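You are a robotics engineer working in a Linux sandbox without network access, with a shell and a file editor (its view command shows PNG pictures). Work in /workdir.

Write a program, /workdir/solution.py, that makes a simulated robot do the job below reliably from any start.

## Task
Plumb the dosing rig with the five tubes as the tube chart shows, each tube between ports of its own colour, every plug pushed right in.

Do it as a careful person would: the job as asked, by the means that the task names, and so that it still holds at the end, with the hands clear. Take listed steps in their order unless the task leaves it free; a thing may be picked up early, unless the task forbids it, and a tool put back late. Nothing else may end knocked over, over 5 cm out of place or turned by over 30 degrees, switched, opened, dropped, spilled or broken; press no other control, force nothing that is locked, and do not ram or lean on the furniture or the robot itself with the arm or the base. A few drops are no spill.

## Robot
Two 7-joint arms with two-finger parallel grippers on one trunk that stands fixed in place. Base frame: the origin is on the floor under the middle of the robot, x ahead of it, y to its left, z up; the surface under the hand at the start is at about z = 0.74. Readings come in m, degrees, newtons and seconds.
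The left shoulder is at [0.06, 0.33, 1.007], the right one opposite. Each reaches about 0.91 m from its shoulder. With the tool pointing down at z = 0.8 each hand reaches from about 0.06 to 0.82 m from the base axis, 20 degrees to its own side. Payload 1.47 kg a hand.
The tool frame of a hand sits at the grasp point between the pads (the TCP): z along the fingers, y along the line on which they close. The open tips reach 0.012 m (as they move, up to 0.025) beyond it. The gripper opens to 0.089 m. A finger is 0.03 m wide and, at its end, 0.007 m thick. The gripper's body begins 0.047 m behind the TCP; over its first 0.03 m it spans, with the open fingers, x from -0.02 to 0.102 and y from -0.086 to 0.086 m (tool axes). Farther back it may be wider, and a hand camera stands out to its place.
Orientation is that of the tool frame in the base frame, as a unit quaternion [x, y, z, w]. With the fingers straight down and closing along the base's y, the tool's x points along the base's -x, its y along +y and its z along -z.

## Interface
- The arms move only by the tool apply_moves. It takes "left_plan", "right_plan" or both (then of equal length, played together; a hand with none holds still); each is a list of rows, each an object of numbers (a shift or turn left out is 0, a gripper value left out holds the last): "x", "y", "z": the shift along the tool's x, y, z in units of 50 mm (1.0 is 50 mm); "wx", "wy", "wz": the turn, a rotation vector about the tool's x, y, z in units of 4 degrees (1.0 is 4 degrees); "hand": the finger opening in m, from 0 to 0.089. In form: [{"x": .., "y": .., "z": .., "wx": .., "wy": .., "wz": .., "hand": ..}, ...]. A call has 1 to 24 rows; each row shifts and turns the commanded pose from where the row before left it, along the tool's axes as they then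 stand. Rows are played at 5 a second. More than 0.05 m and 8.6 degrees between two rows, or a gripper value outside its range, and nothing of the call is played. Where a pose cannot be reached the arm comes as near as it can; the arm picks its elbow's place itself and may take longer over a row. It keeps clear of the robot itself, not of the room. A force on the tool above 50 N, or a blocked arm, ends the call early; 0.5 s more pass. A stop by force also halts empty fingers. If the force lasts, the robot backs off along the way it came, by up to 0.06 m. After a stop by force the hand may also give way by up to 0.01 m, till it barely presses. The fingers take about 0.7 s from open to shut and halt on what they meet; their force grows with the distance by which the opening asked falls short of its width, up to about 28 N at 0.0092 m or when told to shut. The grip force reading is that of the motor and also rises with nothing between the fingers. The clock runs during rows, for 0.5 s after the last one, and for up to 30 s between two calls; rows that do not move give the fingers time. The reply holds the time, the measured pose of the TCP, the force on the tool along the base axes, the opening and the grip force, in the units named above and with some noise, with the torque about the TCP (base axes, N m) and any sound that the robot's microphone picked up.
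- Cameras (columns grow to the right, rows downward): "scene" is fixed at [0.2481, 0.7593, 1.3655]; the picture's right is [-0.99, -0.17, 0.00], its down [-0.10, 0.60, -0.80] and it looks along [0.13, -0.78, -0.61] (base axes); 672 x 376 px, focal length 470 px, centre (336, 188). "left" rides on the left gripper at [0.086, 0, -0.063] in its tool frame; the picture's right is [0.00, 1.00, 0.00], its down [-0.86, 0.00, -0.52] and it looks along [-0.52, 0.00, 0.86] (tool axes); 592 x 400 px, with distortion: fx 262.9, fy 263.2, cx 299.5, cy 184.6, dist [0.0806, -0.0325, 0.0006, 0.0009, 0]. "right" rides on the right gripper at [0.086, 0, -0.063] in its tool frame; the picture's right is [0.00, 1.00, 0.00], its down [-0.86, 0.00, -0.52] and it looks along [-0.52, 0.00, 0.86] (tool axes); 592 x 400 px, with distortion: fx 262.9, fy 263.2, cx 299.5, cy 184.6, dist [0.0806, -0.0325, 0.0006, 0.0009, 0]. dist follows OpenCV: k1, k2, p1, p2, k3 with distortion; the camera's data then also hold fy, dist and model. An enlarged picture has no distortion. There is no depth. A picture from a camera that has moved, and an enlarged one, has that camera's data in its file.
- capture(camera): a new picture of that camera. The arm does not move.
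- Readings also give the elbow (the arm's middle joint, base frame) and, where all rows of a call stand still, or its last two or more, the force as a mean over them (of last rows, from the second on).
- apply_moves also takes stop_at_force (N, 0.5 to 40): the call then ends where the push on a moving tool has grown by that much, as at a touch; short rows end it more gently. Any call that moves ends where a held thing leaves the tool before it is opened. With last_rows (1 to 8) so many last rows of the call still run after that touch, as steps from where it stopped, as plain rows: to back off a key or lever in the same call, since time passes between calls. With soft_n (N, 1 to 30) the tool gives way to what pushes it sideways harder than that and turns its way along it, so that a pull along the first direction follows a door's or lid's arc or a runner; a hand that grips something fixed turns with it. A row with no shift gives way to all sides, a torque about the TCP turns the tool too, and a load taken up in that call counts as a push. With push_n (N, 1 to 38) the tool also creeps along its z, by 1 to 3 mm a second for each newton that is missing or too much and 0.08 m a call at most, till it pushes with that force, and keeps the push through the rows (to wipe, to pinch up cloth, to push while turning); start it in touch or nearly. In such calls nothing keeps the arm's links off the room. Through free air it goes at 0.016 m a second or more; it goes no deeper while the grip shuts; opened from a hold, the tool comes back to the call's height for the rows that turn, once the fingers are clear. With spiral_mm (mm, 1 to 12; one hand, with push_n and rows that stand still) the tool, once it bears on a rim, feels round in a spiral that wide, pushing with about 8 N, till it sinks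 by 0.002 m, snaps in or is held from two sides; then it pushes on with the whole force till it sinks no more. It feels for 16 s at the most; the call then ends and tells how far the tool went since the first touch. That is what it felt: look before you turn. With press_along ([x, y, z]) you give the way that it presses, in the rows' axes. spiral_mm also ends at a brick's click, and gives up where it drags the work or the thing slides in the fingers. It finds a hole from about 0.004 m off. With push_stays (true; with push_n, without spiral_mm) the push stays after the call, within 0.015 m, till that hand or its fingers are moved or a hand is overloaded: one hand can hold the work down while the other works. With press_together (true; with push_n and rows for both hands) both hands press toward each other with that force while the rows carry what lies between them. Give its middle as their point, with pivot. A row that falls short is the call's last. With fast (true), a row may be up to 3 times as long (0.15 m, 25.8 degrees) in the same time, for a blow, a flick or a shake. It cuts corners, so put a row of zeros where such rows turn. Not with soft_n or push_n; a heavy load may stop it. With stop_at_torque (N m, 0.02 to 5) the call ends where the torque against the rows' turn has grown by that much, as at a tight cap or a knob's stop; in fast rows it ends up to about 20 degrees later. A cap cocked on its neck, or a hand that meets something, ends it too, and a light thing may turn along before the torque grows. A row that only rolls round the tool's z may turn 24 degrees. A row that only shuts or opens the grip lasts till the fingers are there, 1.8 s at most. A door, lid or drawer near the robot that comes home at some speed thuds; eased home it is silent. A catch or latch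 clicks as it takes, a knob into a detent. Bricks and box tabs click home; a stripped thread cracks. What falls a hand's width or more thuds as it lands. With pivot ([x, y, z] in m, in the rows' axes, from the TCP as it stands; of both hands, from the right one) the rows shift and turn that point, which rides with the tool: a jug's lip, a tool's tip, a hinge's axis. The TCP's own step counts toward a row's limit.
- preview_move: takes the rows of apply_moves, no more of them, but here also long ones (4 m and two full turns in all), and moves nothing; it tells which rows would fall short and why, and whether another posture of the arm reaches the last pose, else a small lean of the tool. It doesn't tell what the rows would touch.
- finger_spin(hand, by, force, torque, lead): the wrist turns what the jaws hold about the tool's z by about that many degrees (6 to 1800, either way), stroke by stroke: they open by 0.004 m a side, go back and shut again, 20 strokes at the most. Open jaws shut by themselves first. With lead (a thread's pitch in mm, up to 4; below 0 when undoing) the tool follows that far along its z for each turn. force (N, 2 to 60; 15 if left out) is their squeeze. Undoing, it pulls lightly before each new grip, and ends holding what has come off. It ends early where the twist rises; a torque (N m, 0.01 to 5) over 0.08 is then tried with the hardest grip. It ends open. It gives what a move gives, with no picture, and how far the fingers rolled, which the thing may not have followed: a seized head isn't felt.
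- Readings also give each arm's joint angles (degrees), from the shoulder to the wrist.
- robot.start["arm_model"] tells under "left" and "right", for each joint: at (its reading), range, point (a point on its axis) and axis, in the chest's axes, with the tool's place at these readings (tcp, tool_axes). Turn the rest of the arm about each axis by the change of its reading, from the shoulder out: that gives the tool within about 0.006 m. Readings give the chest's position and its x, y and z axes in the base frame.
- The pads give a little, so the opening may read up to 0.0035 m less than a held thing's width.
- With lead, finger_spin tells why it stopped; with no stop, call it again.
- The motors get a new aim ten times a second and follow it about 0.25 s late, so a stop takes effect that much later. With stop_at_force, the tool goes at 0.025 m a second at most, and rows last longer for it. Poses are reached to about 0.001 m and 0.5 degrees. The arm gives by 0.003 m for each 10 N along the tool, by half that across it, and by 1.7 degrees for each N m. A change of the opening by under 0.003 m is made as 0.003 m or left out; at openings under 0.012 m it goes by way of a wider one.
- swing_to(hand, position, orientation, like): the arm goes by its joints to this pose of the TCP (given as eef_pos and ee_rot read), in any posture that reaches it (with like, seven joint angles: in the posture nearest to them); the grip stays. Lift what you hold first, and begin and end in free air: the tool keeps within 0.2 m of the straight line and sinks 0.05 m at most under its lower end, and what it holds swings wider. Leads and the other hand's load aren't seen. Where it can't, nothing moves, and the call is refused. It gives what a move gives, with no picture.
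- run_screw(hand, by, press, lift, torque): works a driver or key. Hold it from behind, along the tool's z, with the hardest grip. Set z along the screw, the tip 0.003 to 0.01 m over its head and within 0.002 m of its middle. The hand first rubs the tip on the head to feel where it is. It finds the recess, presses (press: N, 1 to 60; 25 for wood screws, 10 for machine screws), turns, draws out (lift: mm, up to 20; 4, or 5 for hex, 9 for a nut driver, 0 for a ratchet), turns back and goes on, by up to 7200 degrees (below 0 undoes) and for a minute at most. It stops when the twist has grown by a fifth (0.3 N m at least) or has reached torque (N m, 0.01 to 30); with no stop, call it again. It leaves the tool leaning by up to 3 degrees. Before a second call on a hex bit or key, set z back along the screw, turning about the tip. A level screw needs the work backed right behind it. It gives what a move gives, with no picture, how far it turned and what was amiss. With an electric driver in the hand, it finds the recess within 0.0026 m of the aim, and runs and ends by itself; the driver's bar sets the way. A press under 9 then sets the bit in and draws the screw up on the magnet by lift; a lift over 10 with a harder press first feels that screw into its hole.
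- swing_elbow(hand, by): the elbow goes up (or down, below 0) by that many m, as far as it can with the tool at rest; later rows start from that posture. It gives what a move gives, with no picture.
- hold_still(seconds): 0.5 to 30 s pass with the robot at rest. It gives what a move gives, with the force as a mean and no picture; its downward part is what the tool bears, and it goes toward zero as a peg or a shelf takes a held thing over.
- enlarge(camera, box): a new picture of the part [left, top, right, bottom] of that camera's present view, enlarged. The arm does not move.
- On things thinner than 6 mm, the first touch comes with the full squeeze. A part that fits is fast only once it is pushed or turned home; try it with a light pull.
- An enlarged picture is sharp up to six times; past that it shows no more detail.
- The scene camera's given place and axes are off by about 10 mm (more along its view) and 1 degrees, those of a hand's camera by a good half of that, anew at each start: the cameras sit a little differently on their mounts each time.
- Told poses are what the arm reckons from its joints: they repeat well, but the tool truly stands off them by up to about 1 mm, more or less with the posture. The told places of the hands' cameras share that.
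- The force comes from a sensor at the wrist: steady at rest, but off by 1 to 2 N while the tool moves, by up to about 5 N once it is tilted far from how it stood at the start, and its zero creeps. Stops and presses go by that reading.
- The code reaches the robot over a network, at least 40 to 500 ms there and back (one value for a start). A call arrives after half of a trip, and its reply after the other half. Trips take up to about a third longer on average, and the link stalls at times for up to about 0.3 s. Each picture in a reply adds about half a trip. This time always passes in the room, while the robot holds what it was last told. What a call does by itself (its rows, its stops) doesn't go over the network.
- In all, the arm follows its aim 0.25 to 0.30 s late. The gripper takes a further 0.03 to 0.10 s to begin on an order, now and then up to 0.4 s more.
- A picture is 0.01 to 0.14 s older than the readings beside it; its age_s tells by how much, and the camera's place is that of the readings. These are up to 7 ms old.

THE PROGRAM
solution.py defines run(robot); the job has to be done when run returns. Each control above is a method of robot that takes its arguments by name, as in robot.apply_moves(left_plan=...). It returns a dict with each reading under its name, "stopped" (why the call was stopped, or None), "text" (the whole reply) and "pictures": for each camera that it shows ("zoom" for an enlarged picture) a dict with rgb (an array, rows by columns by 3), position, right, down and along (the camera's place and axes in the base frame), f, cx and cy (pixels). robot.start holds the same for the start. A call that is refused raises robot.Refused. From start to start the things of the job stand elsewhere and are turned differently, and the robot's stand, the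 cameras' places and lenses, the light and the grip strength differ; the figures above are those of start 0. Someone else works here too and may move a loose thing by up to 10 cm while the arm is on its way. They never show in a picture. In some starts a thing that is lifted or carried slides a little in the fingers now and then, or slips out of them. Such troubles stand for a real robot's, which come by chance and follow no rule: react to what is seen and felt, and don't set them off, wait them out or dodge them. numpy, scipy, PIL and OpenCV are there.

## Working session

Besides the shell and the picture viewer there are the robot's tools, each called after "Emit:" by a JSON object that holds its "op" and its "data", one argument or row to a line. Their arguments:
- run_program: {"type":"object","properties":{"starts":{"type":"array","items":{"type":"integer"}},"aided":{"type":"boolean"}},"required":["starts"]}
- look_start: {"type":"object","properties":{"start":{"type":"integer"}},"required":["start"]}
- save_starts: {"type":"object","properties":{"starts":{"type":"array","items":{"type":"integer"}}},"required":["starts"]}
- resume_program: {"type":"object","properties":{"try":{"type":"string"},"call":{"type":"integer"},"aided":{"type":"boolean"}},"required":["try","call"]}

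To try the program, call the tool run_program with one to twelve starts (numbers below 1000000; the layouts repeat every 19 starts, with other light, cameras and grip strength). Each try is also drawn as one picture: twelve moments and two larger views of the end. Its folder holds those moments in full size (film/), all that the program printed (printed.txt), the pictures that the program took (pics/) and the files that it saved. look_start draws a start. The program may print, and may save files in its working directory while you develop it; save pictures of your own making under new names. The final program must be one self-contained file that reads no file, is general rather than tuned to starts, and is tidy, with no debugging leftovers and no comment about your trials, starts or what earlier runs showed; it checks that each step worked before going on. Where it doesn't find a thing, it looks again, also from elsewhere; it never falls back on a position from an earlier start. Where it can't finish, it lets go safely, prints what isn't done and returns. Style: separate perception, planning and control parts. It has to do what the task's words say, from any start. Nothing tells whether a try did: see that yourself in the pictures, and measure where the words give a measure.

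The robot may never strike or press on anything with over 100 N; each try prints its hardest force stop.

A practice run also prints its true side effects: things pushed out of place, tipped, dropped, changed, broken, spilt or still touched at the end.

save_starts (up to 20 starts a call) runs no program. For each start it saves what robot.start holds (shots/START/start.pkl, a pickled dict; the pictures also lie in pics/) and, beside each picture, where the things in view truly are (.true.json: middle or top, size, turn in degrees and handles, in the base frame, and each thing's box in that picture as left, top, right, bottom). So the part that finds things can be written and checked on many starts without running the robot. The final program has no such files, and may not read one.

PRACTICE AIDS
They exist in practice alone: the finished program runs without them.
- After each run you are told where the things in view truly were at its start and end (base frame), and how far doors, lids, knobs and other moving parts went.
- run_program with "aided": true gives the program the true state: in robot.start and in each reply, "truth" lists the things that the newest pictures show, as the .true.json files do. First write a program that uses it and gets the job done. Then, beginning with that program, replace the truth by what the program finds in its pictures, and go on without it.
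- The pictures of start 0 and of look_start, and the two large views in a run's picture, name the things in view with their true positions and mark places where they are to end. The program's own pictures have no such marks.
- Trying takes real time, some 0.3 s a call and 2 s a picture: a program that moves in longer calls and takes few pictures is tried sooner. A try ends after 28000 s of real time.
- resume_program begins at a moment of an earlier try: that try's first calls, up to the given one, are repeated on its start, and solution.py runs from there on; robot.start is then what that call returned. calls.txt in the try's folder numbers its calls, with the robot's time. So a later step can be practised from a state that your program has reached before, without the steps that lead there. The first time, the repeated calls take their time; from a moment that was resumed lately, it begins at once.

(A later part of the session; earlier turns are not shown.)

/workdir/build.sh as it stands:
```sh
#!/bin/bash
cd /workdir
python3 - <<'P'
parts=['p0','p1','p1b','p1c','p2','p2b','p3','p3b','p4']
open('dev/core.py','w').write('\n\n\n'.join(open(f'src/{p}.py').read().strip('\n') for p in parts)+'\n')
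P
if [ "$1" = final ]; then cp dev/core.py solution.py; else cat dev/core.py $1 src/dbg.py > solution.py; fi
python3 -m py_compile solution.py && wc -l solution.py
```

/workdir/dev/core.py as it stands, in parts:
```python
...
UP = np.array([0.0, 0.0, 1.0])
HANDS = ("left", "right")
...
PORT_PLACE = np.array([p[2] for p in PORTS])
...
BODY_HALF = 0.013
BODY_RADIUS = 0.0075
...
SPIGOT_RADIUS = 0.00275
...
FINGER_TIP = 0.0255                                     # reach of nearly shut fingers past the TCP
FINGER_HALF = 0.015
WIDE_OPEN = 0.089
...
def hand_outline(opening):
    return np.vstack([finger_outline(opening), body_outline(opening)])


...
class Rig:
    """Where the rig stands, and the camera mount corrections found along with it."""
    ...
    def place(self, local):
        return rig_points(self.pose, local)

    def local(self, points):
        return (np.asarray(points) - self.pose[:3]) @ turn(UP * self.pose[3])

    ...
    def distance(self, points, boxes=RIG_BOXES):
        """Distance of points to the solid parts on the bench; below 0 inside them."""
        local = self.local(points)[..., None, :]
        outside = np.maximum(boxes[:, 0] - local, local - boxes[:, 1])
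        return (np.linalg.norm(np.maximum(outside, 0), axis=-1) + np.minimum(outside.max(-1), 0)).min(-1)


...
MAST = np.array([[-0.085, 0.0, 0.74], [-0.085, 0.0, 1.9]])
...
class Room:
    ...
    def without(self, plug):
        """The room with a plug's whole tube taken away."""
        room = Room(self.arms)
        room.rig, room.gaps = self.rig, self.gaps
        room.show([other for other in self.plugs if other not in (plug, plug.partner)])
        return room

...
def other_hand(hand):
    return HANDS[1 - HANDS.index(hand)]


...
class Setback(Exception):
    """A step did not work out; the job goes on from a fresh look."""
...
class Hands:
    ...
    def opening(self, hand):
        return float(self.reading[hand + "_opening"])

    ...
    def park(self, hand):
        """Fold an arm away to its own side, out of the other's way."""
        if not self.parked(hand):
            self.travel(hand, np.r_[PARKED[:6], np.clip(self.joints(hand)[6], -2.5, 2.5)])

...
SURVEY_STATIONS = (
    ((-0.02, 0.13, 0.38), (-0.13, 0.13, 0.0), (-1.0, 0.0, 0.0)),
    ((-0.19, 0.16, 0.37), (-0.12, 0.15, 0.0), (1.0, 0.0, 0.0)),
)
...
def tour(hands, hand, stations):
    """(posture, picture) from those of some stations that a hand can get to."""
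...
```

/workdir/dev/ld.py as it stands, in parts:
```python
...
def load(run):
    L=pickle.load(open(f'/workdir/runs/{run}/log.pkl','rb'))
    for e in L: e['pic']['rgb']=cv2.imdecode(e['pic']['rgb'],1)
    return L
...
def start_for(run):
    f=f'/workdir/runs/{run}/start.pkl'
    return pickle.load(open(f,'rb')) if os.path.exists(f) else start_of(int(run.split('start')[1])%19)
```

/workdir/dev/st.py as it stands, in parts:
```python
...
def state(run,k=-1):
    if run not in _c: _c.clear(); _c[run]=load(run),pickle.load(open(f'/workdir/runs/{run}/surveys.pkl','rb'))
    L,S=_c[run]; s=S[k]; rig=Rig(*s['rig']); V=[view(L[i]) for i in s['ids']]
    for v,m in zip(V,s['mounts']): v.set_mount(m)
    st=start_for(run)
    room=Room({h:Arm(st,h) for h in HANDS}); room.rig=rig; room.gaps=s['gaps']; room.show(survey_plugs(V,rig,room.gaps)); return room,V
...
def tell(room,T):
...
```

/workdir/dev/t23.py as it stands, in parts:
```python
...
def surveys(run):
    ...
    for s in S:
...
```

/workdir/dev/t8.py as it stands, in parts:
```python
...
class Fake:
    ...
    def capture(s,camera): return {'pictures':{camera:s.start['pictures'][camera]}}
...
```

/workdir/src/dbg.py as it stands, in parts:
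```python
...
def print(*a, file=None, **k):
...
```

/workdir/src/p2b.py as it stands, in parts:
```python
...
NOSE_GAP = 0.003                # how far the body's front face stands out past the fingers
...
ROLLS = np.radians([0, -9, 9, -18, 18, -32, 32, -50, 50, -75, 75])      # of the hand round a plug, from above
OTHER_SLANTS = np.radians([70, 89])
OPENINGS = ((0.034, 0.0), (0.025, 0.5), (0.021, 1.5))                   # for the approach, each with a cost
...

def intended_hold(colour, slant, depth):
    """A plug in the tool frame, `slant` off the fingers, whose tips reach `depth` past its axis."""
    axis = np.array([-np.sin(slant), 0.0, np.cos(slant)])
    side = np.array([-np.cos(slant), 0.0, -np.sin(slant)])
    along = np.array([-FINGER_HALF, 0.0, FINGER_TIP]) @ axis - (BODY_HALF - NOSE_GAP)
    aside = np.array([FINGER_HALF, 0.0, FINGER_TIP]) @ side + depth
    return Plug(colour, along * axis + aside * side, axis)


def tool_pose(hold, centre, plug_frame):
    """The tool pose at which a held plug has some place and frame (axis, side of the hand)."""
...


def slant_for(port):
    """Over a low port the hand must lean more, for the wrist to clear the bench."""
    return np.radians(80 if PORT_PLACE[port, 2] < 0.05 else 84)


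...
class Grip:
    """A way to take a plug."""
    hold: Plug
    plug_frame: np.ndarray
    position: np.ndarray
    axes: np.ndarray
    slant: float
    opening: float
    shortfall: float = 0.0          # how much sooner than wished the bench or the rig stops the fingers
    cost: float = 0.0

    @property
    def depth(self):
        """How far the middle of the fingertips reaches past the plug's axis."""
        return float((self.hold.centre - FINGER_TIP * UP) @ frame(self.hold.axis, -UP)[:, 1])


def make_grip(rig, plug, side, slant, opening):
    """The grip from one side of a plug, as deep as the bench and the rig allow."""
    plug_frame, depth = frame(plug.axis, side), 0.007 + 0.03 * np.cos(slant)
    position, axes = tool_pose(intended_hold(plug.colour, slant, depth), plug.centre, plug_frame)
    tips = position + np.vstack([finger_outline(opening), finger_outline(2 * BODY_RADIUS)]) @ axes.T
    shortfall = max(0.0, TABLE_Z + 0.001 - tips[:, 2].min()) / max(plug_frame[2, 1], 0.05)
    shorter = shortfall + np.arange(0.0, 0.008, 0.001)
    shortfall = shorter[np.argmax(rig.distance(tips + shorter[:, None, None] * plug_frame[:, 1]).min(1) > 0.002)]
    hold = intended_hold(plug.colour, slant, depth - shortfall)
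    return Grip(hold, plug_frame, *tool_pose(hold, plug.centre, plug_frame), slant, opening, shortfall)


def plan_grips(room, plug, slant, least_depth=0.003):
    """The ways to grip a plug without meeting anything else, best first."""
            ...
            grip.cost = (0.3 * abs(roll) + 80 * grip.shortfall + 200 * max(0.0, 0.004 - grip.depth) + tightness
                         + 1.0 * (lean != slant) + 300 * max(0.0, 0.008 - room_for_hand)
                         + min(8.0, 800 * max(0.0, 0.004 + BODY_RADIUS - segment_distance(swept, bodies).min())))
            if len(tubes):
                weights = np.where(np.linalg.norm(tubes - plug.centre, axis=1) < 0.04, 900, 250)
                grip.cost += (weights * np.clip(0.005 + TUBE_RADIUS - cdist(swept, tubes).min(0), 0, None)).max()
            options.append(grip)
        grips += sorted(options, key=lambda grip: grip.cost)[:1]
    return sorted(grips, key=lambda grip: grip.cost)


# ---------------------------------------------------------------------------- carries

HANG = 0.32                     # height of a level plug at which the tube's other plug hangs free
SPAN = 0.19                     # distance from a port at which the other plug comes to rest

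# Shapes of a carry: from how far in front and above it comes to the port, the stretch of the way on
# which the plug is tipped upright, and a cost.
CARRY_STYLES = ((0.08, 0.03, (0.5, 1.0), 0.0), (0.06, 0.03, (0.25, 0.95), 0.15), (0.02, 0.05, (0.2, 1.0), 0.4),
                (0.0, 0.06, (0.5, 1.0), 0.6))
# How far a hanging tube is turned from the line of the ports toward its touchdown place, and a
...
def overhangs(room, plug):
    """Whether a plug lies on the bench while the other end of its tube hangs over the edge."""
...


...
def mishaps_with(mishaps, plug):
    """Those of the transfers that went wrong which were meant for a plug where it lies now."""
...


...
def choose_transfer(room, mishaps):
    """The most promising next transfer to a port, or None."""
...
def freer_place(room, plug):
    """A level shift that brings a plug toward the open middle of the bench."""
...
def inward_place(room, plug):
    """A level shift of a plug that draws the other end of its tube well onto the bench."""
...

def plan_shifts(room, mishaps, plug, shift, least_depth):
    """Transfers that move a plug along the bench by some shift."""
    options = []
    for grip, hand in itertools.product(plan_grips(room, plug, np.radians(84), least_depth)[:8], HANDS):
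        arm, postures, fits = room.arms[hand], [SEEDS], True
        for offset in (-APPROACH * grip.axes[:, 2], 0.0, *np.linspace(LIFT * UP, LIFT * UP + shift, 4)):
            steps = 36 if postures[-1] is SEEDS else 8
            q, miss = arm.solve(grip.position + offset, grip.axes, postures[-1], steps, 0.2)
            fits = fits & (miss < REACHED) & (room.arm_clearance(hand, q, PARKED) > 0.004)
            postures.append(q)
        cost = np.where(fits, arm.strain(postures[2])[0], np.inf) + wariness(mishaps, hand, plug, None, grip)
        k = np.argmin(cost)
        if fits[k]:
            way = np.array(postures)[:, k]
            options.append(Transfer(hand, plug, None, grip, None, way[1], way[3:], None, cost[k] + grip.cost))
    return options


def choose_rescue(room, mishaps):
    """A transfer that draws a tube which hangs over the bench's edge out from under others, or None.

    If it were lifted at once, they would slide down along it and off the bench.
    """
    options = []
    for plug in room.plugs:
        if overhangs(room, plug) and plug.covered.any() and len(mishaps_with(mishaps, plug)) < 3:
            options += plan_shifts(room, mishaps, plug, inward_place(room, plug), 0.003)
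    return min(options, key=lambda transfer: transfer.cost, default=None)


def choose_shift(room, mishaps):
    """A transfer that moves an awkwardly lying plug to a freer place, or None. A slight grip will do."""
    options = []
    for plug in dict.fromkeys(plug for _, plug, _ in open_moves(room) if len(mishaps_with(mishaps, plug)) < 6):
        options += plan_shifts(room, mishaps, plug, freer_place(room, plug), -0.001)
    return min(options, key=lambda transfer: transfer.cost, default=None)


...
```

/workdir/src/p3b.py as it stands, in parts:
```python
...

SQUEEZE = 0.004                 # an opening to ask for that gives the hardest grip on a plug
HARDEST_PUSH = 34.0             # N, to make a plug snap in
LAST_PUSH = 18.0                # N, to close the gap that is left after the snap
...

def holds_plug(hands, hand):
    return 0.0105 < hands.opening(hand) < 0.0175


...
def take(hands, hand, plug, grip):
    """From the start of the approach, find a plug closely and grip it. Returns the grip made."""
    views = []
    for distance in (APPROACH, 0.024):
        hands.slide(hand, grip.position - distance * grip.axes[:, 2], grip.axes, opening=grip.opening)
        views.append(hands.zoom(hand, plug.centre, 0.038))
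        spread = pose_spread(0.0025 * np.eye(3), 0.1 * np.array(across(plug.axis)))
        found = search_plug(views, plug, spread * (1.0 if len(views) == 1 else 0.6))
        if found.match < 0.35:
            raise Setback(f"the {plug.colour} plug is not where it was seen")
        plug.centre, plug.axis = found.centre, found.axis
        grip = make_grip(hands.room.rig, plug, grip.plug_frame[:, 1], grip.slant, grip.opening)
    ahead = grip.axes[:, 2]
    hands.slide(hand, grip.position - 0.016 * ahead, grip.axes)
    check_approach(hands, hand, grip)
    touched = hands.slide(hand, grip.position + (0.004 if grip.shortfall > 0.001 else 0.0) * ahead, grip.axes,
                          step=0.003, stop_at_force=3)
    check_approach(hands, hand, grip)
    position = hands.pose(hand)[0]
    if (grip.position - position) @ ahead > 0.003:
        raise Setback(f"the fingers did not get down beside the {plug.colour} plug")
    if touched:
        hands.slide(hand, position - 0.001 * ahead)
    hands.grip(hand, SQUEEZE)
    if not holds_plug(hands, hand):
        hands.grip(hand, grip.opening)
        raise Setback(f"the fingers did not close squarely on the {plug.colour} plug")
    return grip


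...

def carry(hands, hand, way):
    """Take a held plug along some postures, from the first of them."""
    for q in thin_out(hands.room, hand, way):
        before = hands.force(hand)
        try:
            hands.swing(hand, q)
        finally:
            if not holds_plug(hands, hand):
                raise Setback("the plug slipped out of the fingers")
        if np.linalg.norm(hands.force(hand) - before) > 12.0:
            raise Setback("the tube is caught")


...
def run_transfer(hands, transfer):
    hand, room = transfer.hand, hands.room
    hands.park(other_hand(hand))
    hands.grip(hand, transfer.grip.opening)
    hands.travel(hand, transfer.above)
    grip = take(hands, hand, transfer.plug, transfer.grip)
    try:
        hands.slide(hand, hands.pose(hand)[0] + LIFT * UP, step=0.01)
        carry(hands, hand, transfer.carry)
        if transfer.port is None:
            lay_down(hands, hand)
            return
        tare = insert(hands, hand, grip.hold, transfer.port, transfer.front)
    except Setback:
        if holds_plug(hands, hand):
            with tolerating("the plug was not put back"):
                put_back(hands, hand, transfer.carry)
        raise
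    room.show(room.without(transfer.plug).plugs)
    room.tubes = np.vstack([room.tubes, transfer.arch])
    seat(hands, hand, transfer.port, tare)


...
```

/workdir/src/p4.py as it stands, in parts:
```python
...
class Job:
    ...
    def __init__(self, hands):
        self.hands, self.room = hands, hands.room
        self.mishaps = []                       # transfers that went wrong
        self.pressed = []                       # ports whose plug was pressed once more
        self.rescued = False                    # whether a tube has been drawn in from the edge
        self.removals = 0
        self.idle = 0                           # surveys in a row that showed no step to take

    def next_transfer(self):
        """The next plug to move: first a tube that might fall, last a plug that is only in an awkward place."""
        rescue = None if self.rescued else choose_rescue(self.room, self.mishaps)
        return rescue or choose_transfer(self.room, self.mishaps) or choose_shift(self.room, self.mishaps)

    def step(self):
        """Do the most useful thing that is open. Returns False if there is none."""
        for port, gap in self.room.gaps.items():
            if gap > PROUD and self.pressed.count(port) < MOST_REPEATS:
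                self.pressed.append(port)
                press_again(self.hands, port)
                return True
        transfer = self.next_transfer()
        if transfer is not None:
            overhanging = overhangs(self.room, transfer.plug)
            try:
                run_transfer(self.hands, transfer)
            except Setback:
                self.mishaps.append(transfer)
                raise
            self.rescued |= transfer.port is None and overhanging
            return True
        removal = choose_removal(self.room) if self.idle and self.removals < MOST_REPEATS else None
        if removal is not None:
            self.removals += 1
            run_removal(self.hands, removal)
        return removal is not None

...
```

```bash
cd /workdir && cat src/p3.py; cat dev/notes.py; cat dev/e20.py
```

```text
# ======================================================================================
# Control
# ======================================================================================

class Setback(Exception):
    """A step did not work out; the job goes on from a fresh look."""


class Refusal(Setback):
    """The robot would not carry out a call."""


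class Barred(Setback):
    """An arm found no way to where it should go."""


class Rethink(Setback):
    """A plan does not fit what a closer look showed; nothing has been moved yet."""


@contextmanager
def tolerating(consequence):
    """Report a setback in a step that the job can do without, and go on."""
    try:
        yield
    except Setback as setback:
        print(f"{consequence}: {setback}")


def plan_row(shift, spin):
    """The row of apply_moves for a shift and a rotation vector in the tool's axes."""
    return dict(zip(("x", "y", "z", "wx", "wy", "wz"), map(float, np.r_[shift / 0.05, np.degrees(spin) / 4])))


class Hands:
    """The robot's two arms and their cameras, with the latest readings."""

    def __init__(self, robot):
        self.robot = robot
        self.reading = robot.start
        self.arms = {hand: Arm(robot.start, hand) for hand in HANDS}
        self.room = Room(self.arms)
        self.gains = dict.fromkeys(HANDS, 1.0)
        self.gains = {hand: colour_gains(self.view(hand, robot.start["pictures"][hand])) for hand in HANDS}

    def call(self, name, **arguments):
        try:
            self.reading = getattr(self.robot, name)(**arguments)
        except self.robot.Refused as refusal:
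            raise Refusal(f"{name} refused: {refusal}") from None
        if any(words in (self.reading["stopped"] or "") for words in ("was blocked", "passed its limit")):
            raise Setback(self.reading["stopped"])
        return self.reading

    def pose(self, hand):
        return (np.array(self.reading[hand + "_eef_pos"], float),
                Rotation.from_quat(self.reading[hand + "_ee_rot"]).as_matrix())

    def joints(self, hand):
        return np.radians(self.reading[hand + "_joint angles"])

    def opening(self, hand):
        return float(self.reading[hand + "_opening"])

    def force(self, hand):
        return np.array(self.reading[hand + "_wrist_force"], float)

    def load(self, hand):
        """Force and torque on the tool, as two rows."""
        return np.array([self.force(hand), self.reading[hand + "_ft_torque"]], float)

    def heard(self, sound):
        return any(line.startswith("heard") and sound in line for line in self.reading["text"].splitlines())

    def view(self, hand, picture):
        mount = self.room.rig.mounts[hand] if self.room.rig else np.zeros(6)
        return View(picture, hand, self.opening(hand), self.gains[hand], mount)

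    def look(self, hand):
        return self.view(hand, self.robot.capture(camera=hand)["pictures"][hand])

    def zoom(self, hand, point, reach):
        """An enlarged picture of what lies within some reach of a point."""
        position, axes = self.pose(hand)
        right, down, along = (axes @ CAMERA_AXES).T
        whole = self.view(hand, dict(self.robot.start["pictures"][hand], position=position + axes @ CAMERA_PLACE,
                                     right=right, down=down, along=along))
        size = np.array([whole.width, whole.height])
        half = size * min(0.49, reach / whole.pixel_size(point) / whole.height)
        middle = np.clip(whole.project(point), half, size - half)
        box = [int(v) for v in (*(middle - half), *(middle + half))]
        return self.view(hand, self.robot.enlarge(camera=hand, box=box)["pictures"]["zoom"])

    def grip(self, hand, opening):
        if abs(self.opening(hand) - opening) > 0.002:
            self.call("apply_moves", **{hand + "_plan": [{"hand": float(opening)}]})

    def slide(self, hand, position, axes=None, step=0.02, opening=None, **options):
        """Move the tool in a straight line. Returns why it stopped early, or None."""
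        start, start_axes = self.pose(hand)
        spin = np.zeros(3) if axes is None else turn_of(start_axes.T @ axes)
        shift = position - start
        count = int(max(1, np.ceil(np.linalg.norm(shift) / step), np.ceil(np.linalg.norm(spin) / 0.09)))
        rows = []
        for k in range(count):
            rows.append(plan_row((start_axes @ turn(spin * k / count)).T @ shift / count, spin / count))
        if opening is not None:
            rows[0]["hand"] = float(opening)
        for first in range(0, count, 24):
            stopped = self.call("apply_moves", **{hand + "_plan": rows[first:first + 24]}, **options)["stopped"]
            if stopped:
                return stopped
        return None

    def nudge(self, hand, shift, spin, pivot):
        """Shift the commanded pose and turn it about a point, then rest so that the load reads true."""
        position, axes = self.pose(hand)
        self.call("apply_moves", **{hand + "_plan": [plan_row(shift @ axes, spin @ axes), {}, {}]},
                  pivot=((pivot - position) @ axes).tolist())

    def swing(self, hand, q, splits=2):
        """Go by the joints to a posture, in shorter hops if the robot will not do it in one."""
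        tcp, tool = (part[0] for part in self.arms[hand].frames(q[None])[:2])
        try:
            self.call("swing_to", hand=hand, position=tcp.tolist(), like=np.degrees(q).tolist(),
                      orientation=Rotation.from_matrix(tool).as_quat().tolist())
        except Refusal:
            if splits:
                self.swing(hand, (self.joints(hand) + q) / 2, splits - 1)
                self.swing(hand, q, splits - 1)
                return
            self.slide(hand, tcp, tool)
        if np.linalg.norm(self.pose(hand)[0] - tcp) > 0.015:
            raise Barred(f"the {hand} arm fell short")

    def make_room(self, hand, wanted):
        """Edge a cramped arm away from what it is close to."""
        for _ in range(6):
            pose = plan_escape(self.room, hand, self.joints(hand), self.joints(other_hand(hand)),
                               self.opening(hand), wanted)
            if pose is None or self.slide(hand, *pose, stop_at_force=8):
                return

    def travel(self, hand, q):
        """Bring an empty hand to a posture; if the way is barred, once more from a freer start."""
        try:
            self.follow_route(hand, q)
        except Barred:
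            self.make_room(hand, 0.07)
            self.follow_route(hand, q)

    def follow_route(self, hand, q):
        """Swing to a posture along a free route; the other arm makes way if need be."""
        if np.abs(q - self.joints(hand)).max() < 0.06:
            return
        other = other_hand(hand)
        route = plan_route(self.room, hand, self.joints(hand), q, self.joints(other), self.opening(hand))
        if route is None and not self.parked(other) and not is_parked(q):
            self.park(other)
            route = plan_route(self.room, hand, self.joints(hand), q, self.joints(other), self.opening(hand))
        if route is None:
            raise Barred(f"no free route for the {hand} arm")
        for posture in route:
            self.swing(hand, posture)

    def parked(self, hand):
        return is_parked(self.joints(hand))

    def park(self, hand):
        """Fold an arm away to its own side, out of the other's way."""
        if not self.parked(hand):
            self.travel(hand, np.r_[PARKED[:6], np.clip(self.joints(hand)[6], -2.5, 2.5)])

    def point_camera(self, hand, eye, target, picture_down):
        """Bring a hand's camera to a place; it may be rolled if that suits the arm."""
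        poses = [(*camera_pose(eye, target, turn(UP * roll) @ picture_down), 0.7 * abs(roll))
                 for roll in (0.0, -0.35, 0.35, -0.8, 0.8)]
        q = plan_posture(self.room, hand, poses, self.joints(hand), PARKED, self.opening(hand))
        if q is None:
            raise Setback(f"the {hand} camera cannot get to {np.round(eye, 2)}")
        if self.room.arm_clearance(hand, q[None], self.joints(other_hand(hand)))[0] < 0.015:
            self.park(other_hand(hand))
        self.travel(hand, q)

MOST_STEPS=20
def _last_truth():
    seen={}
    for e in LOG[-4:]:
        for t in e['truth'] or []:
            if t['name'].endswith('tube plug'): seen[t['name'],tuple(np.round(t['centre'],2))]=t
    return list(seen.values())
def note_survey(hands,views):
    rig=hands.room.rig; P=hands.room.plugs; T=_last_truth()
    SURVEYS.append(dict(rig=(rig.pose,rig.mounts),gains=hands.gains,gaps=dict(hands.room.gaps),ids=[v.log_id for v in views],mounts=[v.mount for v in views]))
    print('SURVEY',len(SURVEYS)-1,[v.log_id for v in views],'n',len(P),'in',sorted(p.port for p in P if p.port is not None),file=SPY.trace)
    for p in P:
        ts=[t for t in T if t['name'].startswith(p.colour)]
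        d=min([np.array(t['centre'])-p.at(0.003) for t in ts],key=np.linalg.norm)*1e3 if ts else np.zeros(3)
        print('     ',p.colour[:4],rig.local(p.centre).round(3),p.axis.round(2),'m%.2f'%p.match,'err',d.round(0),'port',p.port,'->',P.index(p.partner) if p.partner else None,file=SPY.trace)
def note_transfer(hands,T):
    rig=hands.room.rig
    s='%s %s %s dip %d -> %s cost %.1f grip %.1f sl %d d%.1f o%d az %d'%(T.hand[0],T.plug.colour[0],rig.local(T.plug.centre).round(2),np.degrees(np.arcsin(-T.plug.axis[2])),T.port,T.cost,T.grip.cost,np.degrees(T.grip.slant).round(),T.grip.depth*1e3,T.grip.opening*1e3,np.degrees(np.arcsin(T.front[1])).round() if T.port is not None else 0)
    print('TRANSFER',s,getattr(T,'info',''),file=SPY.trace,flush=True)

_take_stock,_run_transfer,_check_port,_press_again,_run_removal=take_stock,run_transfer,check_port,press_again,run_removal
def take_stock(hands,views): _take_stock(hands,views); note_survey(hands,views)
def run_transfer(hands,T): note_transfer(hands,T); _run_transfer(hands,T)
def check_port(hands,hand,port): _check_port(hands,hand,port); print("   gap",port,hands.room.gaps.get(port))
def press_again(hands,port): print("press",port); _press_again(hands,port)
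def run_removal(hands,R): print("removal",R.hand,R.port,R.cost); _run_removal(hands,R)

MOST_STEPS=20
def _last_truth():
    seen={}
    for e in LOG[-4:]:
        for t in e['truth'] or []:
            if t['name'].endswith('tube plug'): seen[t['name'],tuple(np.round(t['centre'],2))]=t
    return list(seen.values())
def note_survey(hands,views):
    rig=hands.room.rig; P=hands.room.plugs; T=_last_truth()
    SURVEYS.append(dict(rig=(rig.pose,rig.mounts),gains=hands.gains,gaps=dict(hands.room.gaps),ids=[v.log_id for v in views],mounts=[v.mount for v in views]))
    print('SURVEY',len(SURVEYS)-1,[v.log_id for v in views],'n',len(P),'in',sorted(p.port for p in P if p.port is not None),file=SPY.trace)
    for p in P:
        ts=[t for t in T if t['name'].startswith(p.colour)]
        d=min([np.array(t['centre'])-p.at(0.003) for t in ts],key=np.linalg.norm)*1e3 if ts else np.zeros(3)
        print('     ',p.colour[:4],rig.local(p.centre).round(3),p.axis.round(2),'m%.2f'%p.match,'err',d.round(0),'port',p.port,'->',P.index(p.partner) if p.partner else None,'%.2f'%getattr(p,'score',0),file=SPY.trace)
def note_transfer(hands,T):
    rig=hands.room.rig
    s='%s %s %s dip %d -> %s cost %.1f grip %.1f sl %d d%.1f o%d az %d'%(T.hand[0],T.plug.colour[0],rig.local(T.plug.centre).round(2),np.degrees(np.arcsin(-T.plug.axis[2])),T.port,T.cost,T.grip.cost,np.degrees(T.grip.slant).round(),T.grip.depth*1e3,T.grip.opening*1e3,np.degrees(np.arcsin(T.front[1])).round() if T.port is not None else 0)
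    print('TRANSFER',s,getattr(T,'info',''),file=SPY.trace,flush=True)
import pickle, base64
_ST = pickle.loads(base64.b64decode('gASV2ggAAAAAAAB9lCiMCWFybV9tb2RlbJR9lCiMBGxlZnSUfZQojAJhdJRdlChHQEOVwo9cKPZHwDDFHrhR64VHwC0FHrhR64VHQF21HrhR64VHwBEUeuFHrhRHQFNeFHrhR65HwGM64UeuFHtljAVyYW5nZZRdlChdlChHwGXgAAAAAABHQGXgAAAAAABlXZQoR8BdAAAAAAAAR0BdgAAAAAAAZV2UKEfAZeAAAAAAAEdAZeAAAAAAAGVdlChHwAgAAAAAAABHQGagAAAAAABlXZQoR8Bl4AAAAAAAR0Bl4AAAAAAAZV2UKEfAV8AAAAAAAEdAZkAAAAAAAGVdlChHwGXgAAAAAABHQGXgAAAAAABlZYwFcG9pbnSUXZQoXZQoRz+uuFHrhR64Rz/VHrhR64UfRwAAAAAAAAAAZV2UKEc/rrhR64UeuEc/1R64UeuFH0cAAAAAAAAAAGVdlChHv3bwBo24usdHP9iJoCdSVGFHP9HztkWhysFlXZQoRz+kvGp++dsjRz/XOcDr7fpERz/S5I6Kcd5qZV2UKEc/1uscQyylekc/y0bcXWOIZkc/0vaURnOB2GVdlChHP9brHEMspXpHP8tG3F1jiGZHP9L2lEZzgdhlXZQoRz/bSH/LkjoqRz/G/SH/LkjpRz/JgqmTC+DfZWWMBGF4aXOUXZQoXZQoRwAAAAAAAAAARwAAAAAAAAAAR7/wAAAAAAAAZV2UKEc/5Dbi6xxDLUc/6M5wOvt+kUcAAAAAAAAAAGVdlChHP8yiM5wOvuBHv8dVmz0HyEtHv+6j1wo9cKRlXZQoRz/bPQfIS13MRz/s3S8an753R7+ygkC3gDRuZV2UKEe/7AgxJul41Uc/25CWu5jH40c/y8an752yLWVdlChHP9w+QlruYyBHP+y3gDRtxdZHPzo24uscQy1lXZQoR78qNuLrHEMtR786NuLrHEMtRz/wAAAAAAAAZWWMBnNsaWRlc5RdlCiJiYmJiYmJZYwDdGNwlF2UKEc/20h/y5I6Kkc/xwBo24uscUc/qVgQYk3S8mWMCXRvb2xfYXhlc5RdlChdlChHv/AAAAAAAABHP0BiTdLxqfxHvxo24uscQy1lXZQoRz9AYk3S8an8Rz/wAAAAAAAARz86NuLrHEMtZV2UKEc/Kjbi6xxDLUc/Ojbi6xxDLUe/8AAAAAAAAGVldYwFcmlnaHSUfZQoaAVdlChHQFTXrhR64UhHwDDZmZmZmZpHwElj1wo9cKRHQF2pmZmZmZpHwCso9cKPXClHQFIqPXCj1wpHwGHCj1wo9cNlaAddlChdlChHwGXgAAAAAABHQGXgAAAAAABlXZQoR8BdAAAAAAAAR0BdgAAAAAAAZV2UKEfAZeAAAAAAAEdAZeAAAAAAAGVdlChHwAgAAAAAAABHQGagAAAAAABlXZQoR8Bl4AAAAAAAR0Bl4AAAAAAAZV2UKEfAV8AAAAAAAEdAZkAAAAAAAGVdlChHwGXgAAAAAABHQGXgAAAAAABlZWgQXZQoXZQoRz+uuFHrhR64R7/VHrhR64UfRwAAAAAAAAAAZV2UKEc/rrhR64UeuEe/1R64UeuFH0cAAAAAAAAAAGVdlChHP6mz0HyEtd1Hv9qFh5Pdl/ZHP9HyEtdzGPxlXZQoRz+4JAt4A0bcR7/YzMzMzMzNRz/Sj1wo9cKPZV2UKEc/2GJN0vGp/Ee/x++dsi0OVkc/0KIznA6+4GVdlChHP9hiTdLxqfxHv8fvnbItDlZHP9CiM5wOvuBlXZQoRz/cN7SiM5wPR7/B8hLXcxj8Rz/E2eg+QlruZWVoGV2UKF2UKEcAAAAAAAAAAEcAAAAAAAAAAEc/8AAAAAAAAGVdlChHv+/JHRTjvNNHP72RaHKwIMVHAAAAAAAAAABlXZQoR7+hJul41P30R7/SbPQfIS13Rz/uoJAt4A0bZV2UKEe/4Vwo9cKPXEc/6edsi0OVgUc/zLxqfvnbI2VdlChHP+gWHk92X9lHP+LJhfBvaURHv9MSbpeNT99lXZQoR7/jrULDye7MRz/pPDYRNATqRz8zqSowVTJhZV2UKEe/Kjbi6xxDLUc/M6kqMFUyYUe/8AAAAAAAAGVlaCJdlCiJiYmJiYmJZWgkXZQoRz/cN7SiM5wPR7/B8hLXcxj8Rz+K1Cw8nuzAZWgmXZQoXZQoR7/wAAAAAAAAR79AYk3S8an8Rz8qNuLrHEMtZV2UKEe/QGJN0vGp/Ec/8AAAAAAAAEc/M6kqMFUyYWVdlC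hHvyo24uscQy1HPzOpKjBVMmFHv/AAAAAAAABlZXV1jANyaWeUjBZudW1weS5fY29yZS5tdWx0aWFycmF5lIwMX3JlY29uc3RydWN0lJOUjAVudW1weZSMB25kYXJyYXmUk5RLAIWUQwFilIeUUpQoSwFLBIWUaFCMBWR0eXBllJOUjAJmOJSJiIeUUpQoSwOMATyUTk5OSv////9K/////0sAdJRiiUMgfE4tdWnh4D8vn8wYuPGmP65H4XoUruc/8ELU1a4jaT+UdJRifZQojARsZWZ0lGhPaFJLAIWUaFSHlFKUKEsBSwaFlGhciUMwrRNZ5vntXb84V3RGvPFCP/e5do67pXE/agF69mL7Xj98nnon/QWIP4qVUIJZJXO/lHSUYowFcmlnaHSUaE9oUksAhZRoVIeUUpQoSwFLBoWUaFyJQzC/VsaxFIo8P+9oxBB/jie/FV3UubOSkb9fq/NgD0VQP9nRuEsmXWm/lqY0sqlEgz+UdJRidYaUjAVnYWluc5R9lChoYmhPaFJLAIWUaFSHlFKUKEsBSwOFlGhciUMYTytY6tMK7j8AAAAAAADwP2Zgs/Sfz/A/lHSUYmhpaE9oUksAhZRoVIeUUpQoSwFLA4WUaFyJQxipxwfnOxTuPwAAAAAAAPA/ZmCz9J/P8D+UdJRidYwEZ2Fwc5R9lChLBEe/Ni8yyVH4AEsGR788DkvL2wAASwdHvycG8TwJAABLBUe/PrgPUcSYAEsCRz81tJ/6m2gAdXUu'))
def _tz(robot, hand, place):
    tr = robot.capture(camera=hand)['truth']
    return [(t['centre'], t['tilt'], t['foot_top_z']) for t in tr if 'tube plug' in t['name'] and np.linalg.norm(np.array(t['centre'])[:2] - place[:2]) < 0.01]
def run(robot):
    global PROUD
    now = robot.start
    pics = {h: robot.capture(camera=h)['pictures'][h] for h in HANDS}
    robot.start = dict(now, arm_model=_ST['arm_model'], pictures=pics)
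    hands = Hands(robot); hands.gains = _ST['gains']
    hands.room.rig = Rig(*_ST['rig']); hands.room.gaps = dict(_ST['gaps'])
    stops = []
    for hand in HANDS:
        hands.park(other_hand(hand)); hands.grip(hand, WIDE_OPEN)
        stops += tour(hands, hand, SURVEY_STATIONS)
    take_stock(hands, [v for _, v in stops])
    PROUD = -1
    press_again(hands, 2)
    PROUD = 0.0025
    print('after press', _tz(robot, 'scene', hands.room.rig.port(2)), hands.room.gaps)
    clear_hands(hands)
    take_stock(hands, survey_again(hands, stops))
    print('later', _tz(robot, 'scene', hands.room.rig.port(2)))
    removal = choose_removal(hands.room)
    print('removal', removal.hand, removal.port, removal.cost)
    with tolerating('removal'):
        run_removal(hands, removal)
    clear_hands(hands)
    take_stock(hands, survey_again(hands, stops))
    print('after removal', hands.room.gaps)
    seated = next(p for p in hands.room.plugs if p.port == 7)
    removal = plan_removal(hands.room, seated)
    print('removal', removal and (removal.hand, removal.port, removal.cost))
    if removal:
        with tolerating('removal'):
            run_removal(hands, removal)
        clear_hands(hands)
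        take_stock(hands, survey_again(hands, stops))
        print('after removal', hands.room.gaps)
```

```bash
cd /workdir && python3 - <<'E'
p='src/p2b.py'; s=open(p).read()
def rep(a,b,n=1):
    global s
    assert s.count(a)==n,(a,s.count(a)); s=s.replace(a,b)
rep('''def intended_hold(colour, slant, depth):
    """A plug in the tool frame, `slant` off the fingers, whose tips reach `depth` past its axis."""
    axis = np.array([-np.sin(slant), 0.0, np.cos(slant)])
    side = np.array([-np.cos(slant), 0.0, -np.sin(slant)])
    along = np.array([-FINGER_HALF, 0.0, FINGER_TIP]) @ axis - (BODY_HALF - NOSE_GAP)
''','''def intended_hold(colour, slant, depth, by_spigot=False):
    """A plug in the tool frame, `slant` off the fingers, whose tips reach `depth` past its axis."""
    axis = np.array([-np.sin(slant), 0.0, np.cos(slant)])
    side = np.array([-np.cos(slant), 0.0, -np.sin(slant)])
    front_edge = BODY_HALF + NOSE_GAP + 2 * FINGER_HALF if by_spigot else BODY_HALF - NOSE_GAP
    along = np.array([-FINGER_HALF, 0.0, FINGER_TIP]) @ axis - front_edge
''')
rep('''    shortfall: float = 0.0          # how much sooner than wished the bench or the rig stops the fingers
    cost: float = 0.0
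''','''    shortfall: float = 0.0          # how much sooner than wished the bench or the rig stops the fingers
    by_spigot: bool = False         # else by the body
    cost: float = 0.0

    @property
    def width(self):
        return 2 * (SPIGOT_RADIUS if self.by_spigot else BODY_RADIUS)
''')
rep('''def make_grip(rig, plug, side, slant, opening):''','''def make_grip(rig, plug, side, slant, opening, by_spigot=False):''')
rep('''    position, axes = tool_pose(intended_hold(plug.colour, slant, depth), plug.centre, plug_frame)''',
'''    position, axes = tool_pose(intended_hold(plug.colour, slant, depth, by_spigot), plug.centre, plug_frame)''')
rep('''    hold = intended_hold(plug.colour, slant, depth - shortfall)
    return Grip(hold, plug_frame, *tool_pose(hold, plug.centre, plug_frame), slant, opening, shortfall)
''','''    hold = intended_hold(plug.colour, slant, depth - shortfall, by_spigot)
    return Grip(hold, plug_frame, *tool_pose(hold, plug.centre, plug_frame), slant, opening, shortfall, by_spigot)
''')
rep('''    return sorted(grips, key=lambda grip: grip.cost)

''','''    return sorted(grips, key=lambda grip: grip.cost)


def plan_spigot_grips(room, plug):
    """The grip of a lying plug's spigot from above, as a list that is empty if the hand has no room."""
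    grip = make_grip(room.rig, plug, UP, np.pi / 2, 2 * SPIGOT_RADIUS + 0.003, by_spigot=True)
    skin = grip.position + hand_outline(grip.opening) @ grip.axes.T
    others = np.vstack([MAST] + [other.centre for other in room.plugs if other is not plug])
    grip.cost = 500 * max(0.0, 0.02 - cdist(skin, others).min())
    return [grip] if grip.depth > 0.002 and room.rig.distance(skin).min() > 0.002 else []

''')
rep('''def plan_shifts(room, mishaps, plug, shift, least_depth):
    """Transfers that move a plug along the bench by some shift."""
    options = []
    for grip, hand in itertools.product(plan_grips(room, plug, np.radians(84), least_depth)[:8], HANDS):
''','''def plan_shifts(room, mishaps, plug, grips, shift):
    """Transfers that move a plug along the bench by some shift, with one of some grips."""
    options = []
    for grip, hand in itertools.product(grips[:8], HANDS):
''')
rep('''    """A transfer that draws a tube which hangs over the bench's edge out from under others, or None.

    If it were lifted at once, they would slide down along it and off the bench.
    """
    options = []
    for plug in room.plugs:
        if overhangs(room, plug) and plug.covered.any() and len(mishaps_with(mishaps, plug)) < 3:
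            options += plan_shifts(room, mishaps, plug, inward_place(room, plug), 0.003)
    return min(options, key=lambda transfer: transfer.cost, default=None)
''','''    """A transfer that draws a tube which hangs over the bench's edge out from among others, or None.

    If it were lifted at once, they could slide down along it and off the bench.
    """
    options = []
    for plug in room.plugs:
        if (overhangs(room, plug) and len(mishaps_with(mishaps, plug)) < 3
                and cdist(plug.tube, np.vstack([MAST, room.without(plug).tubes])).min() < 0.012):
            options += plan_shifts(room, mishaps, plug, plan_grips(room, plug, SLANT), inward_place(room, plug))
    return min(options, key=lambda transfer: transfer.cost, default=None)


def choose_parting(room, mishaps):
    """A transfer that parts two plugs which lie too close for a finger to pass between them, or None.

    That is done once a grip of one of them has failed; their thin spigots leave room for a pinch.
    """
    options = []
    for plug, beside in itertools.permutations([plug for plug in room.plugs if plug.port is None], 2):
        failures = len(mishaps_with(mishaps, plug) + mishaps_with(mishaps, beside))
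        if np.linalg.norm(plug.centre - beside.centre) < 0.026 and failures in (1, 2, 5):
            options += plan_shifts(room, mishaps, plug, plan_spigot_grips(room, plug), freer_place(room, plug))
    return min(options, key=lambda transfer: transfer.cost, default=None)
''')
rep('''        options += plan_shifts(room, mishaps, plug, freer_place(room, plug), -0.001)
''','''        options += plan_shifts(room, mishaps, plug, plan_grips(room, plug, SLANT, -0.001), freer_place(room, plug))
''')
rep('''OTHER_SLANTS = np.radians([70, 89])''','''SLANT = np.radians(84)          # between the fingers and the axis of the plug that they hold
OTHER_SLANTS = np.radians([70, 89])''')
rep('''    return np.radians(80 if PORT_PLACE[port, 2] < 0.05 else 84)''','''    return np.radians(80) if PORT_PLACE[port, 2] < 0.05 else SLANT''')
rep('failures in (1, 2, 5)','0 < failures < 4')
open(p,'w').write(s)

p='src/p3b.py'; s=open(p).read()
rep('''SQUEEZE = 0.004                 # an opening to ask for that gives the hardest grip on a plug
''','''SQUEEZE = 0.011                 # asking for this much less than a thing's width gives the hardest grip
''')
rep('''def holds_plug(hands, hand):
    return 0.0105 < hands.opening(hand) < 0.0175
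''','''def holds_plug(hands, hand, width=2 * BODY_RADIUS):
    return -0.0045 < hands.opening(hand) - width < 0.0025


def close_on(hands, hand, grip):
    """Shut the fingers. Returns whether they hold what the grip is meant for."""
    hands.grip(hand, max(0.0, grip.width - SQUEEZE))
    return holds_plug(hands, hand, grip.width)
''')
rep('''grip.plug_frame[:, 1], grip.slant, grip.opening)''','''grip.plug_frame[:, 1], grip.slant, grip.opening, grip.by_spigot)''')
rep('''    hands.grip(hand, SQUEEZE)
    if not holds_plug(hands, hand):
        hands.grip(hand, grip.opening)''','''    if not close_on(hands, hand, grip):
        hands.grip(hand, grip.opening)''')
rep('''    hands.grip(hand, SQUEEZE)
    if not holds_plug(hands, hand):
        raise Setback(f"the fingers did not close squarely on the plug in''','''    if not close_on(hands, hand, grip):
        raise Setback(f"the fingers did not close squarely on the plug in''')
rep('''def carry(hands, hand, way):''','''def carry(hands, hand, way, width=2 * BODY_RADIUS):''')
rep('''        finally:
            if not holds_plug(hands, hand):''','''        finally:
            if not holds_plug(hands, hand, width):''')
rep('''        carry(hands, hand, transfer.carry)
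''','''        carry(hands, hand, transfer.carry, grip.width)
''')
open(p,'w').write(s)

p='src/p4.py'; s=open(p).read()
rep('''        self.rescued = False                    # whether a tube has been drawn in from the edge
''','''        self.shifted = False                    # whether a plug has been moved along the bench
''')
rep('''        """The next plug to move: first a tube that might fall, last a plug that is only in an awkward place."""
        rescue = None if self.rescued else choose_rescue(self.room, self.mishaps)
        return rescue or choose_transfer(self.room, self.mishaps) or choose_shift(self.room, self.mishaps)
''','''        """The next plug to move: first a tube that might fall, last a plug that is only in an awkward place."""
        room, mishaps = self.room, self.mishaps
        return ((None if self.shifted else choose_rescue(room, mishaps)) or choose_parting(room, mishaps)
                or choose_transfer(room, mishaps) or choose_shift(room, mishaps))
''')
rep('''            overhanging = overhangs(self.room, transfer.plug)
''','')
rep('''            self.rescued |= transfer.port is None and overhanging
''','''            self.shifted |= transfer.port is None
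''')
open(p,'w').write(s)
E
grep -n SQUEEZE src/*.py; ./build.sh dev/notes.py; cd dev; cat > t74.py <<'E'
from st import *
room,V=state('031_start14',0); T=choose_rescue(room,[]); print(T.hand,room.rig.local(T.plug.centre))
for k in (7,8,12):
    room,V=state('031_start33',k)
    T0=choose_transfer(room,[]); print(tell(room,T0))
    T=choose_parting(room,[T0]); print(T.hand,T.plug.colour,room.rig.local(T.plug.centre).round(3),T.cost,T.grip.cost,T.grip.depth,room.rig.local(T.grip.position).round(4),room.rig.local(T.plug.centre+freer_place(room,T.plug)).round(3))
    for p in room.plugs:
        if p.port is None: print('   ',p.colour,room.rig.local(p.centre).round(4),p.axis.round(2),[round(g.cost,2) for g in plan_spigot_grips(room,p)])
E
python3 t74.py; grep -n "SURVEY" ../runs/031_start33/trace.txt | head -12; sed -n 380,420p ../runs/031_start33/calls.txt | cut -c1-120
```

```text
src/p3b.py:5:SQUEEZE = 0.011                 # asking for this much less than a thing's width gives the hardest grip
src/p3b.py:19:    hands.grip(hand, max(0.0, grip.width - SQUEEZE))
2348 solution.py
left [-0.192   0.1519  0.0079]
l g [-0.25 -0.09  0.01] dip -3 -> 2 cost 10.0 grip 8.3 sl 84 az -36
right green [-0.25  -0.093  0.008] 3.008795224937244 0.0 0.0070000000000000045 [-0.2535 -0.1223  0.0288] [-0.17  -0.093  0.008]
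    green [-0.2503 -0.0927  0.0084] [-0.11 -0.99  0.06] [0.0]
    green [-0.1569  0.1963  0.0109] [0.51 0.84 0.17] [np.float64(2.4)]
    blue [-0.2632 -0.0835  0.0088] [-0.1  -0.99  0.04] [np.float64(5.67)]
    blue [-0.1688  0.2052  0.0102] [0.47 0.88 0.05] [np.float64(0.71)]
l g [-0.25 -0.09  0.01] dip -5 -> 2 cost 10.0 grip 8.3 sl 84 az -36
right green [-0.25  -0.093  0.009] 2.9132939116867114 0.0 0.0070000000000000045 [-0.2534 -0.1218  0.0301] [-0.17  -0.093  0.009]
    green [-0.2501 -0.0927  0.0089] [-0.12 -0.99  0.09] [0.0]
    green [-0.1571  0.1968  0.0086] [0.49 0.87 0.06] [np.float64(2.87)]
    blue [-0.2632 -0.0837  0.0085] [-0.09 -0.99  0.07] [np.float64(5.68)]
    blue [-0.1692  0.2064  0.0085] [0.47 0.88 0.06] [np.float64(0.36)]
l g [-0.25 -0.09  0.01] dip -4 -> 2 cost 10.0 grip 8.3 sl 84 az -36
right green [-0.25  -0.093  0.009] 2.964729694992805 0.0 0.0070000000000000045 [-0.2548 -0.1218  0.0297] [-0.17  -0.093  0.009]
    green [-0.2502 -0.0926  0.009 ] [-0.16 -0.98  0.07] [0.0]
    green [-0.1576  0.198   0.0082] [0.49 0.87 0.05] [np.float64(2.29)]
    blue [-0.2633 -0.0836  0.0085] [-0.12 -0.99  0.04] [np.float64(5.51)]
    blue [-0.1697  0.2057  0.0094] [0.45 0.89 0.06] [np.float64(1.03)]
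27:SURVEY 0 [4, 5, 10, 11] n 10 in []
68:SURVEY 1 [14, 15, 16, 17] n 10 in []
163:SURVEY 2 [23, 24, 25, 26] n 10 in [5]
252:SURVEY 3 [32, 33, 34, 35] n 10 in [5, 7]
343:SURVEY 4 [41, 42, 43, 44] n 10 in [4, 5, 7]
429:SURVEY 5 [50, 51, 52, 53] n 10 in [4, 5, 6, 7]
525:SURVEY 6 [59, 60, 61, 62] n 10 in [4, 5, 6, 7, 9]
614:SURVEY 7 [69, 70, 71, 72] n 10 in [4, 5, 6, 7, 8, 9]
651:SURVEY 8 [75, 76, 77, 78] n 10 in [4, 5, 6, 7, 8, 9]
687:SURVEY 9 [81, 82, 83, 84] n 10 in [4, 5, 6, 7, 8, 9]
724:SURVEY 10 [87, 88, 89, 90] n 10 in [4, 5, 6, 7, 8, 9]
761:SURVEY 11 [93, 94, 95, 96] n 10 in [4, 5, 6, 7, 8, 9]
380 689.7 s apply_moves
381 696.8 s apply_moves
382 699.6 s swing_to
383 700.8 s apply_moves
384 700.8 s capture
385 705.3 s swing_to
386 705.4 s capture
387 708.6 s swing_to
388 711.4 s swing_to
389 711.5 s capture
390 715.8 s swing_to
391 715.8 s capture
392 728.6 s apply_moves
393 733.5 s swing_to
394 736.3 s swing_to
395 737.0 s apply_moves
396 737.1 s enlarge
397 738.2 s apply_moves
398 738.2 s enlarge
399 739.1 s apply_moves
400 740.4 s apply_moves
401 742.1 s apply_moves
402 749.1 s apply_moves
403 752.6 s swing_to
404 753.8 s apply_moves
405 754.0 s capture
406 758.3 s swing_to
407 758.3 s capture
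408 761.5 s swing_to
409 764.6 s swing_to
410 764.7 s capture
411 769.1 s swing_to
412 769.2 s capture
413 781.1 s swing_to
414 782.2 s apply_moves
415 784.8 s swing_to
416 788.0 s swing_to
417 788.8 s apply_moves
418 788.8 s enlarge
419 789.9 s apply_moves
420 790.0 s enlarge
```

```bash
cd /workdir/dev && cat src/dbg.py 2>/dev/null; cat ../src/dbg.py; cat > mkres.py <<'E'
# usage: mkres.py RUN k  -> dev/e_res.py : harness that goes on from survey k of RUN
import sys,pickle,base64
from ld import *
run,k=sys.argv[1],int(sys.argv[2])
S=pickle.load(open(f'/workdir/runs/{run}/surveys.pkl','rb'))[k]
st=start_for(run)
blob=base64.b64encode(pickle.dumps(dict(arm_model=st['arm_model'],rig=S['rig'],gains=S['gains'],gaps=S['gaps']))).decode()
open('/workdir/dev/e_res.py','w').write(open('/workdir/dev/notes.py').read()+f'''
import pickle, base64
_ST = pickle.loads(base64.b64decode({blob!r}))
_run0 = run
def find_rig(hands):
    hands.gains = _ST['gains']; hands.room.rig = Rig(*_ST['rig']); hands.room.gaps = dict(_ST['gaps'])
    stops = []
    for hand in HANDS:
        hands.park(other_hand(hand)); hands.grip(hand, WIDE_OPEN)
        stops += tour(hands, hand, SURVEY_STATIONS)
    return stops
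def run(robot):
    now = robot.start
    pics = {{h: robot.capture(camera=h)['pictures'][h] for h in HANDS}}
    robot.start = dict(now, arm_model=_ST['arm_model'], pictures=pics)
    _run0(robot)
''')
E
python3 mkres.py 031_start33 7 && cd .. && ./build.sh dev/e_res.py
```

```text
# ---- development wrapper
import pickle, time, traceback, builtins
np.set_printoptions(precision=4, suppress=True, linewidth=220)
LOG = []; SURVEYS = []; SPY = None
def print(*a, file=None, **k):
    if file is None and SPY is not None: builtins.print('>>', *a, file=SPY.trace, flush=True)
    if file is not None or VERBOSE or not str(a[0]).startswith(' '): builtins.print(*a, file=file, **k)
VERBOSE = False
class _Spy:
    def __init__(s, robot):
        s.r = robot; s.start = robot.start; s.Refused = robot.Refused; s.n = 0; s.last = robot.start; s.t0 = time.time()
        s.trace = open('trace.txt', 'w')
    def __getattr__(s, name):
        def f(**kw):
            t = time.time()
            try: r = getattr(s.r, name)(**kw)
            except s.Refused as e:
                print('REFUSED', name, e, file=s.trace); raise
            s.n += 1
            if name in ('capture', 'enlarge'):
                p = dict(list(r['pictures'].values())[0]); p['rgb'] = cv2.imencode('.png', np.ascontiguousarray(p['rgb']))[1]
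                LOG.append(dict(n=s.n, cam=kw['camera'], pic=p, box=kw.get('box'), truth=r.get('truth'), read={k: v for k, v in s.last.items() if k not in ('pictures', 'truth', 'arm_model')}))
                print(s.n, name, kw, 'view', len(LOG) - 1, file=s.trace, flush=True)
            elif 't' in r:
                s.last = r; h = s.h = kw.get('hand') or ('left' if 'left_plan' in kw else 'right' if 'right_plan' in kw else s.h)
                ex = [l.replace('the force on the tool changed by as much as was asked; the commanded pose now', 'touch').replace('tool went since the first touch', '')[:110] for l in r['text'].split('\n') if not l.startswith(('left_', 'right_', 'chest', 't:')) and 'joints allow' not in l and 'so far' not in l]
                print(s.n, name[:5], h[0], 't', r['t'], 'w%.0f+%.1f' % (t - s.t0, time.time() - t), r[h + '_eef_pos'], 'q', np.round(r[h + '_joint angles']).astype(int).tolist(), 'F', r[h + '_wrist_force'], *(['M', r[h + '_ft_torque']] if 'pivot' in kw or name == 'hold_still' else []), 'o', r[h + '_opening'], {k: v for k, v in kw.items() if k in ('stop_at_force', 'push_n', 'spiral_mm')} or '', ex or '', file=s.trace, flush=True)
            return r
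        return f
_view = Hands.view
def _v(self, hand, picture):
    v = _view(self, hand, picture); v.log_id = len(LOG) - 1
    if LOG and 'gains' not in LOG[-1] and LOG[-1]['cam'] == hand: LOG[-1].update(gains=v.gains, mount=v.mount)
    return v
Hands.view = _v
_search = search_plug
def search_plug(views, plug, spread, **k):
    r = _search(views, plug, spread, **k)
    if k.get('count') != 64:
        LOG[-1]['fit'] = (plug.colour, plug.centre, plug.axis, r.centre, r.axis, r.match)
        ts = [np.array(t['centre']) - r.at(0.003) for t in LOG[-1]['truth'] or [] if t['name'] == plug.colour + ' tube plug']
        print('     fit m%.2f' % r.match, 'moved', ((r.centre - plug.centre) * 1e3).round(1), '%.1f deg' % np.degrees(angle_between(r.axis, plug.axis)), 'axis', r.axis.round(3), 'truth', (min(ts, key=np.linalg.norm) * 1e3).round(1) if ts else '', file=SPY.trace)
    return r
_ring = measure_ring
def measure_ring(view, port, place, reach=0.006):
    r = _ring(view, port, place, reach)
    if reach == 0.004: print('     ring', None if r is None else ((r - place) * 1e3).round(1), file=SPY.trace)
    return r
_run = run
def run(robot):
    global SPY
    SPY = _Spy(robot)
    pickle.dump({k: v for k, v in robot.start.items() if k != 'pictures'}, open('start.pkl', 'wb'))
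    try: _run(SPY)
    finally:
        pickle.dump(LOG, open('log.pkl', 'wb')); pickle.dump(SURVEYS, open('surveys.pkl', 'wb'))
        print('calls', SPY.n, 'wall %.0f' % (time.time() - SPY.t0), 'cpu %.0f' % time.process_time())
2364 solution.py
```

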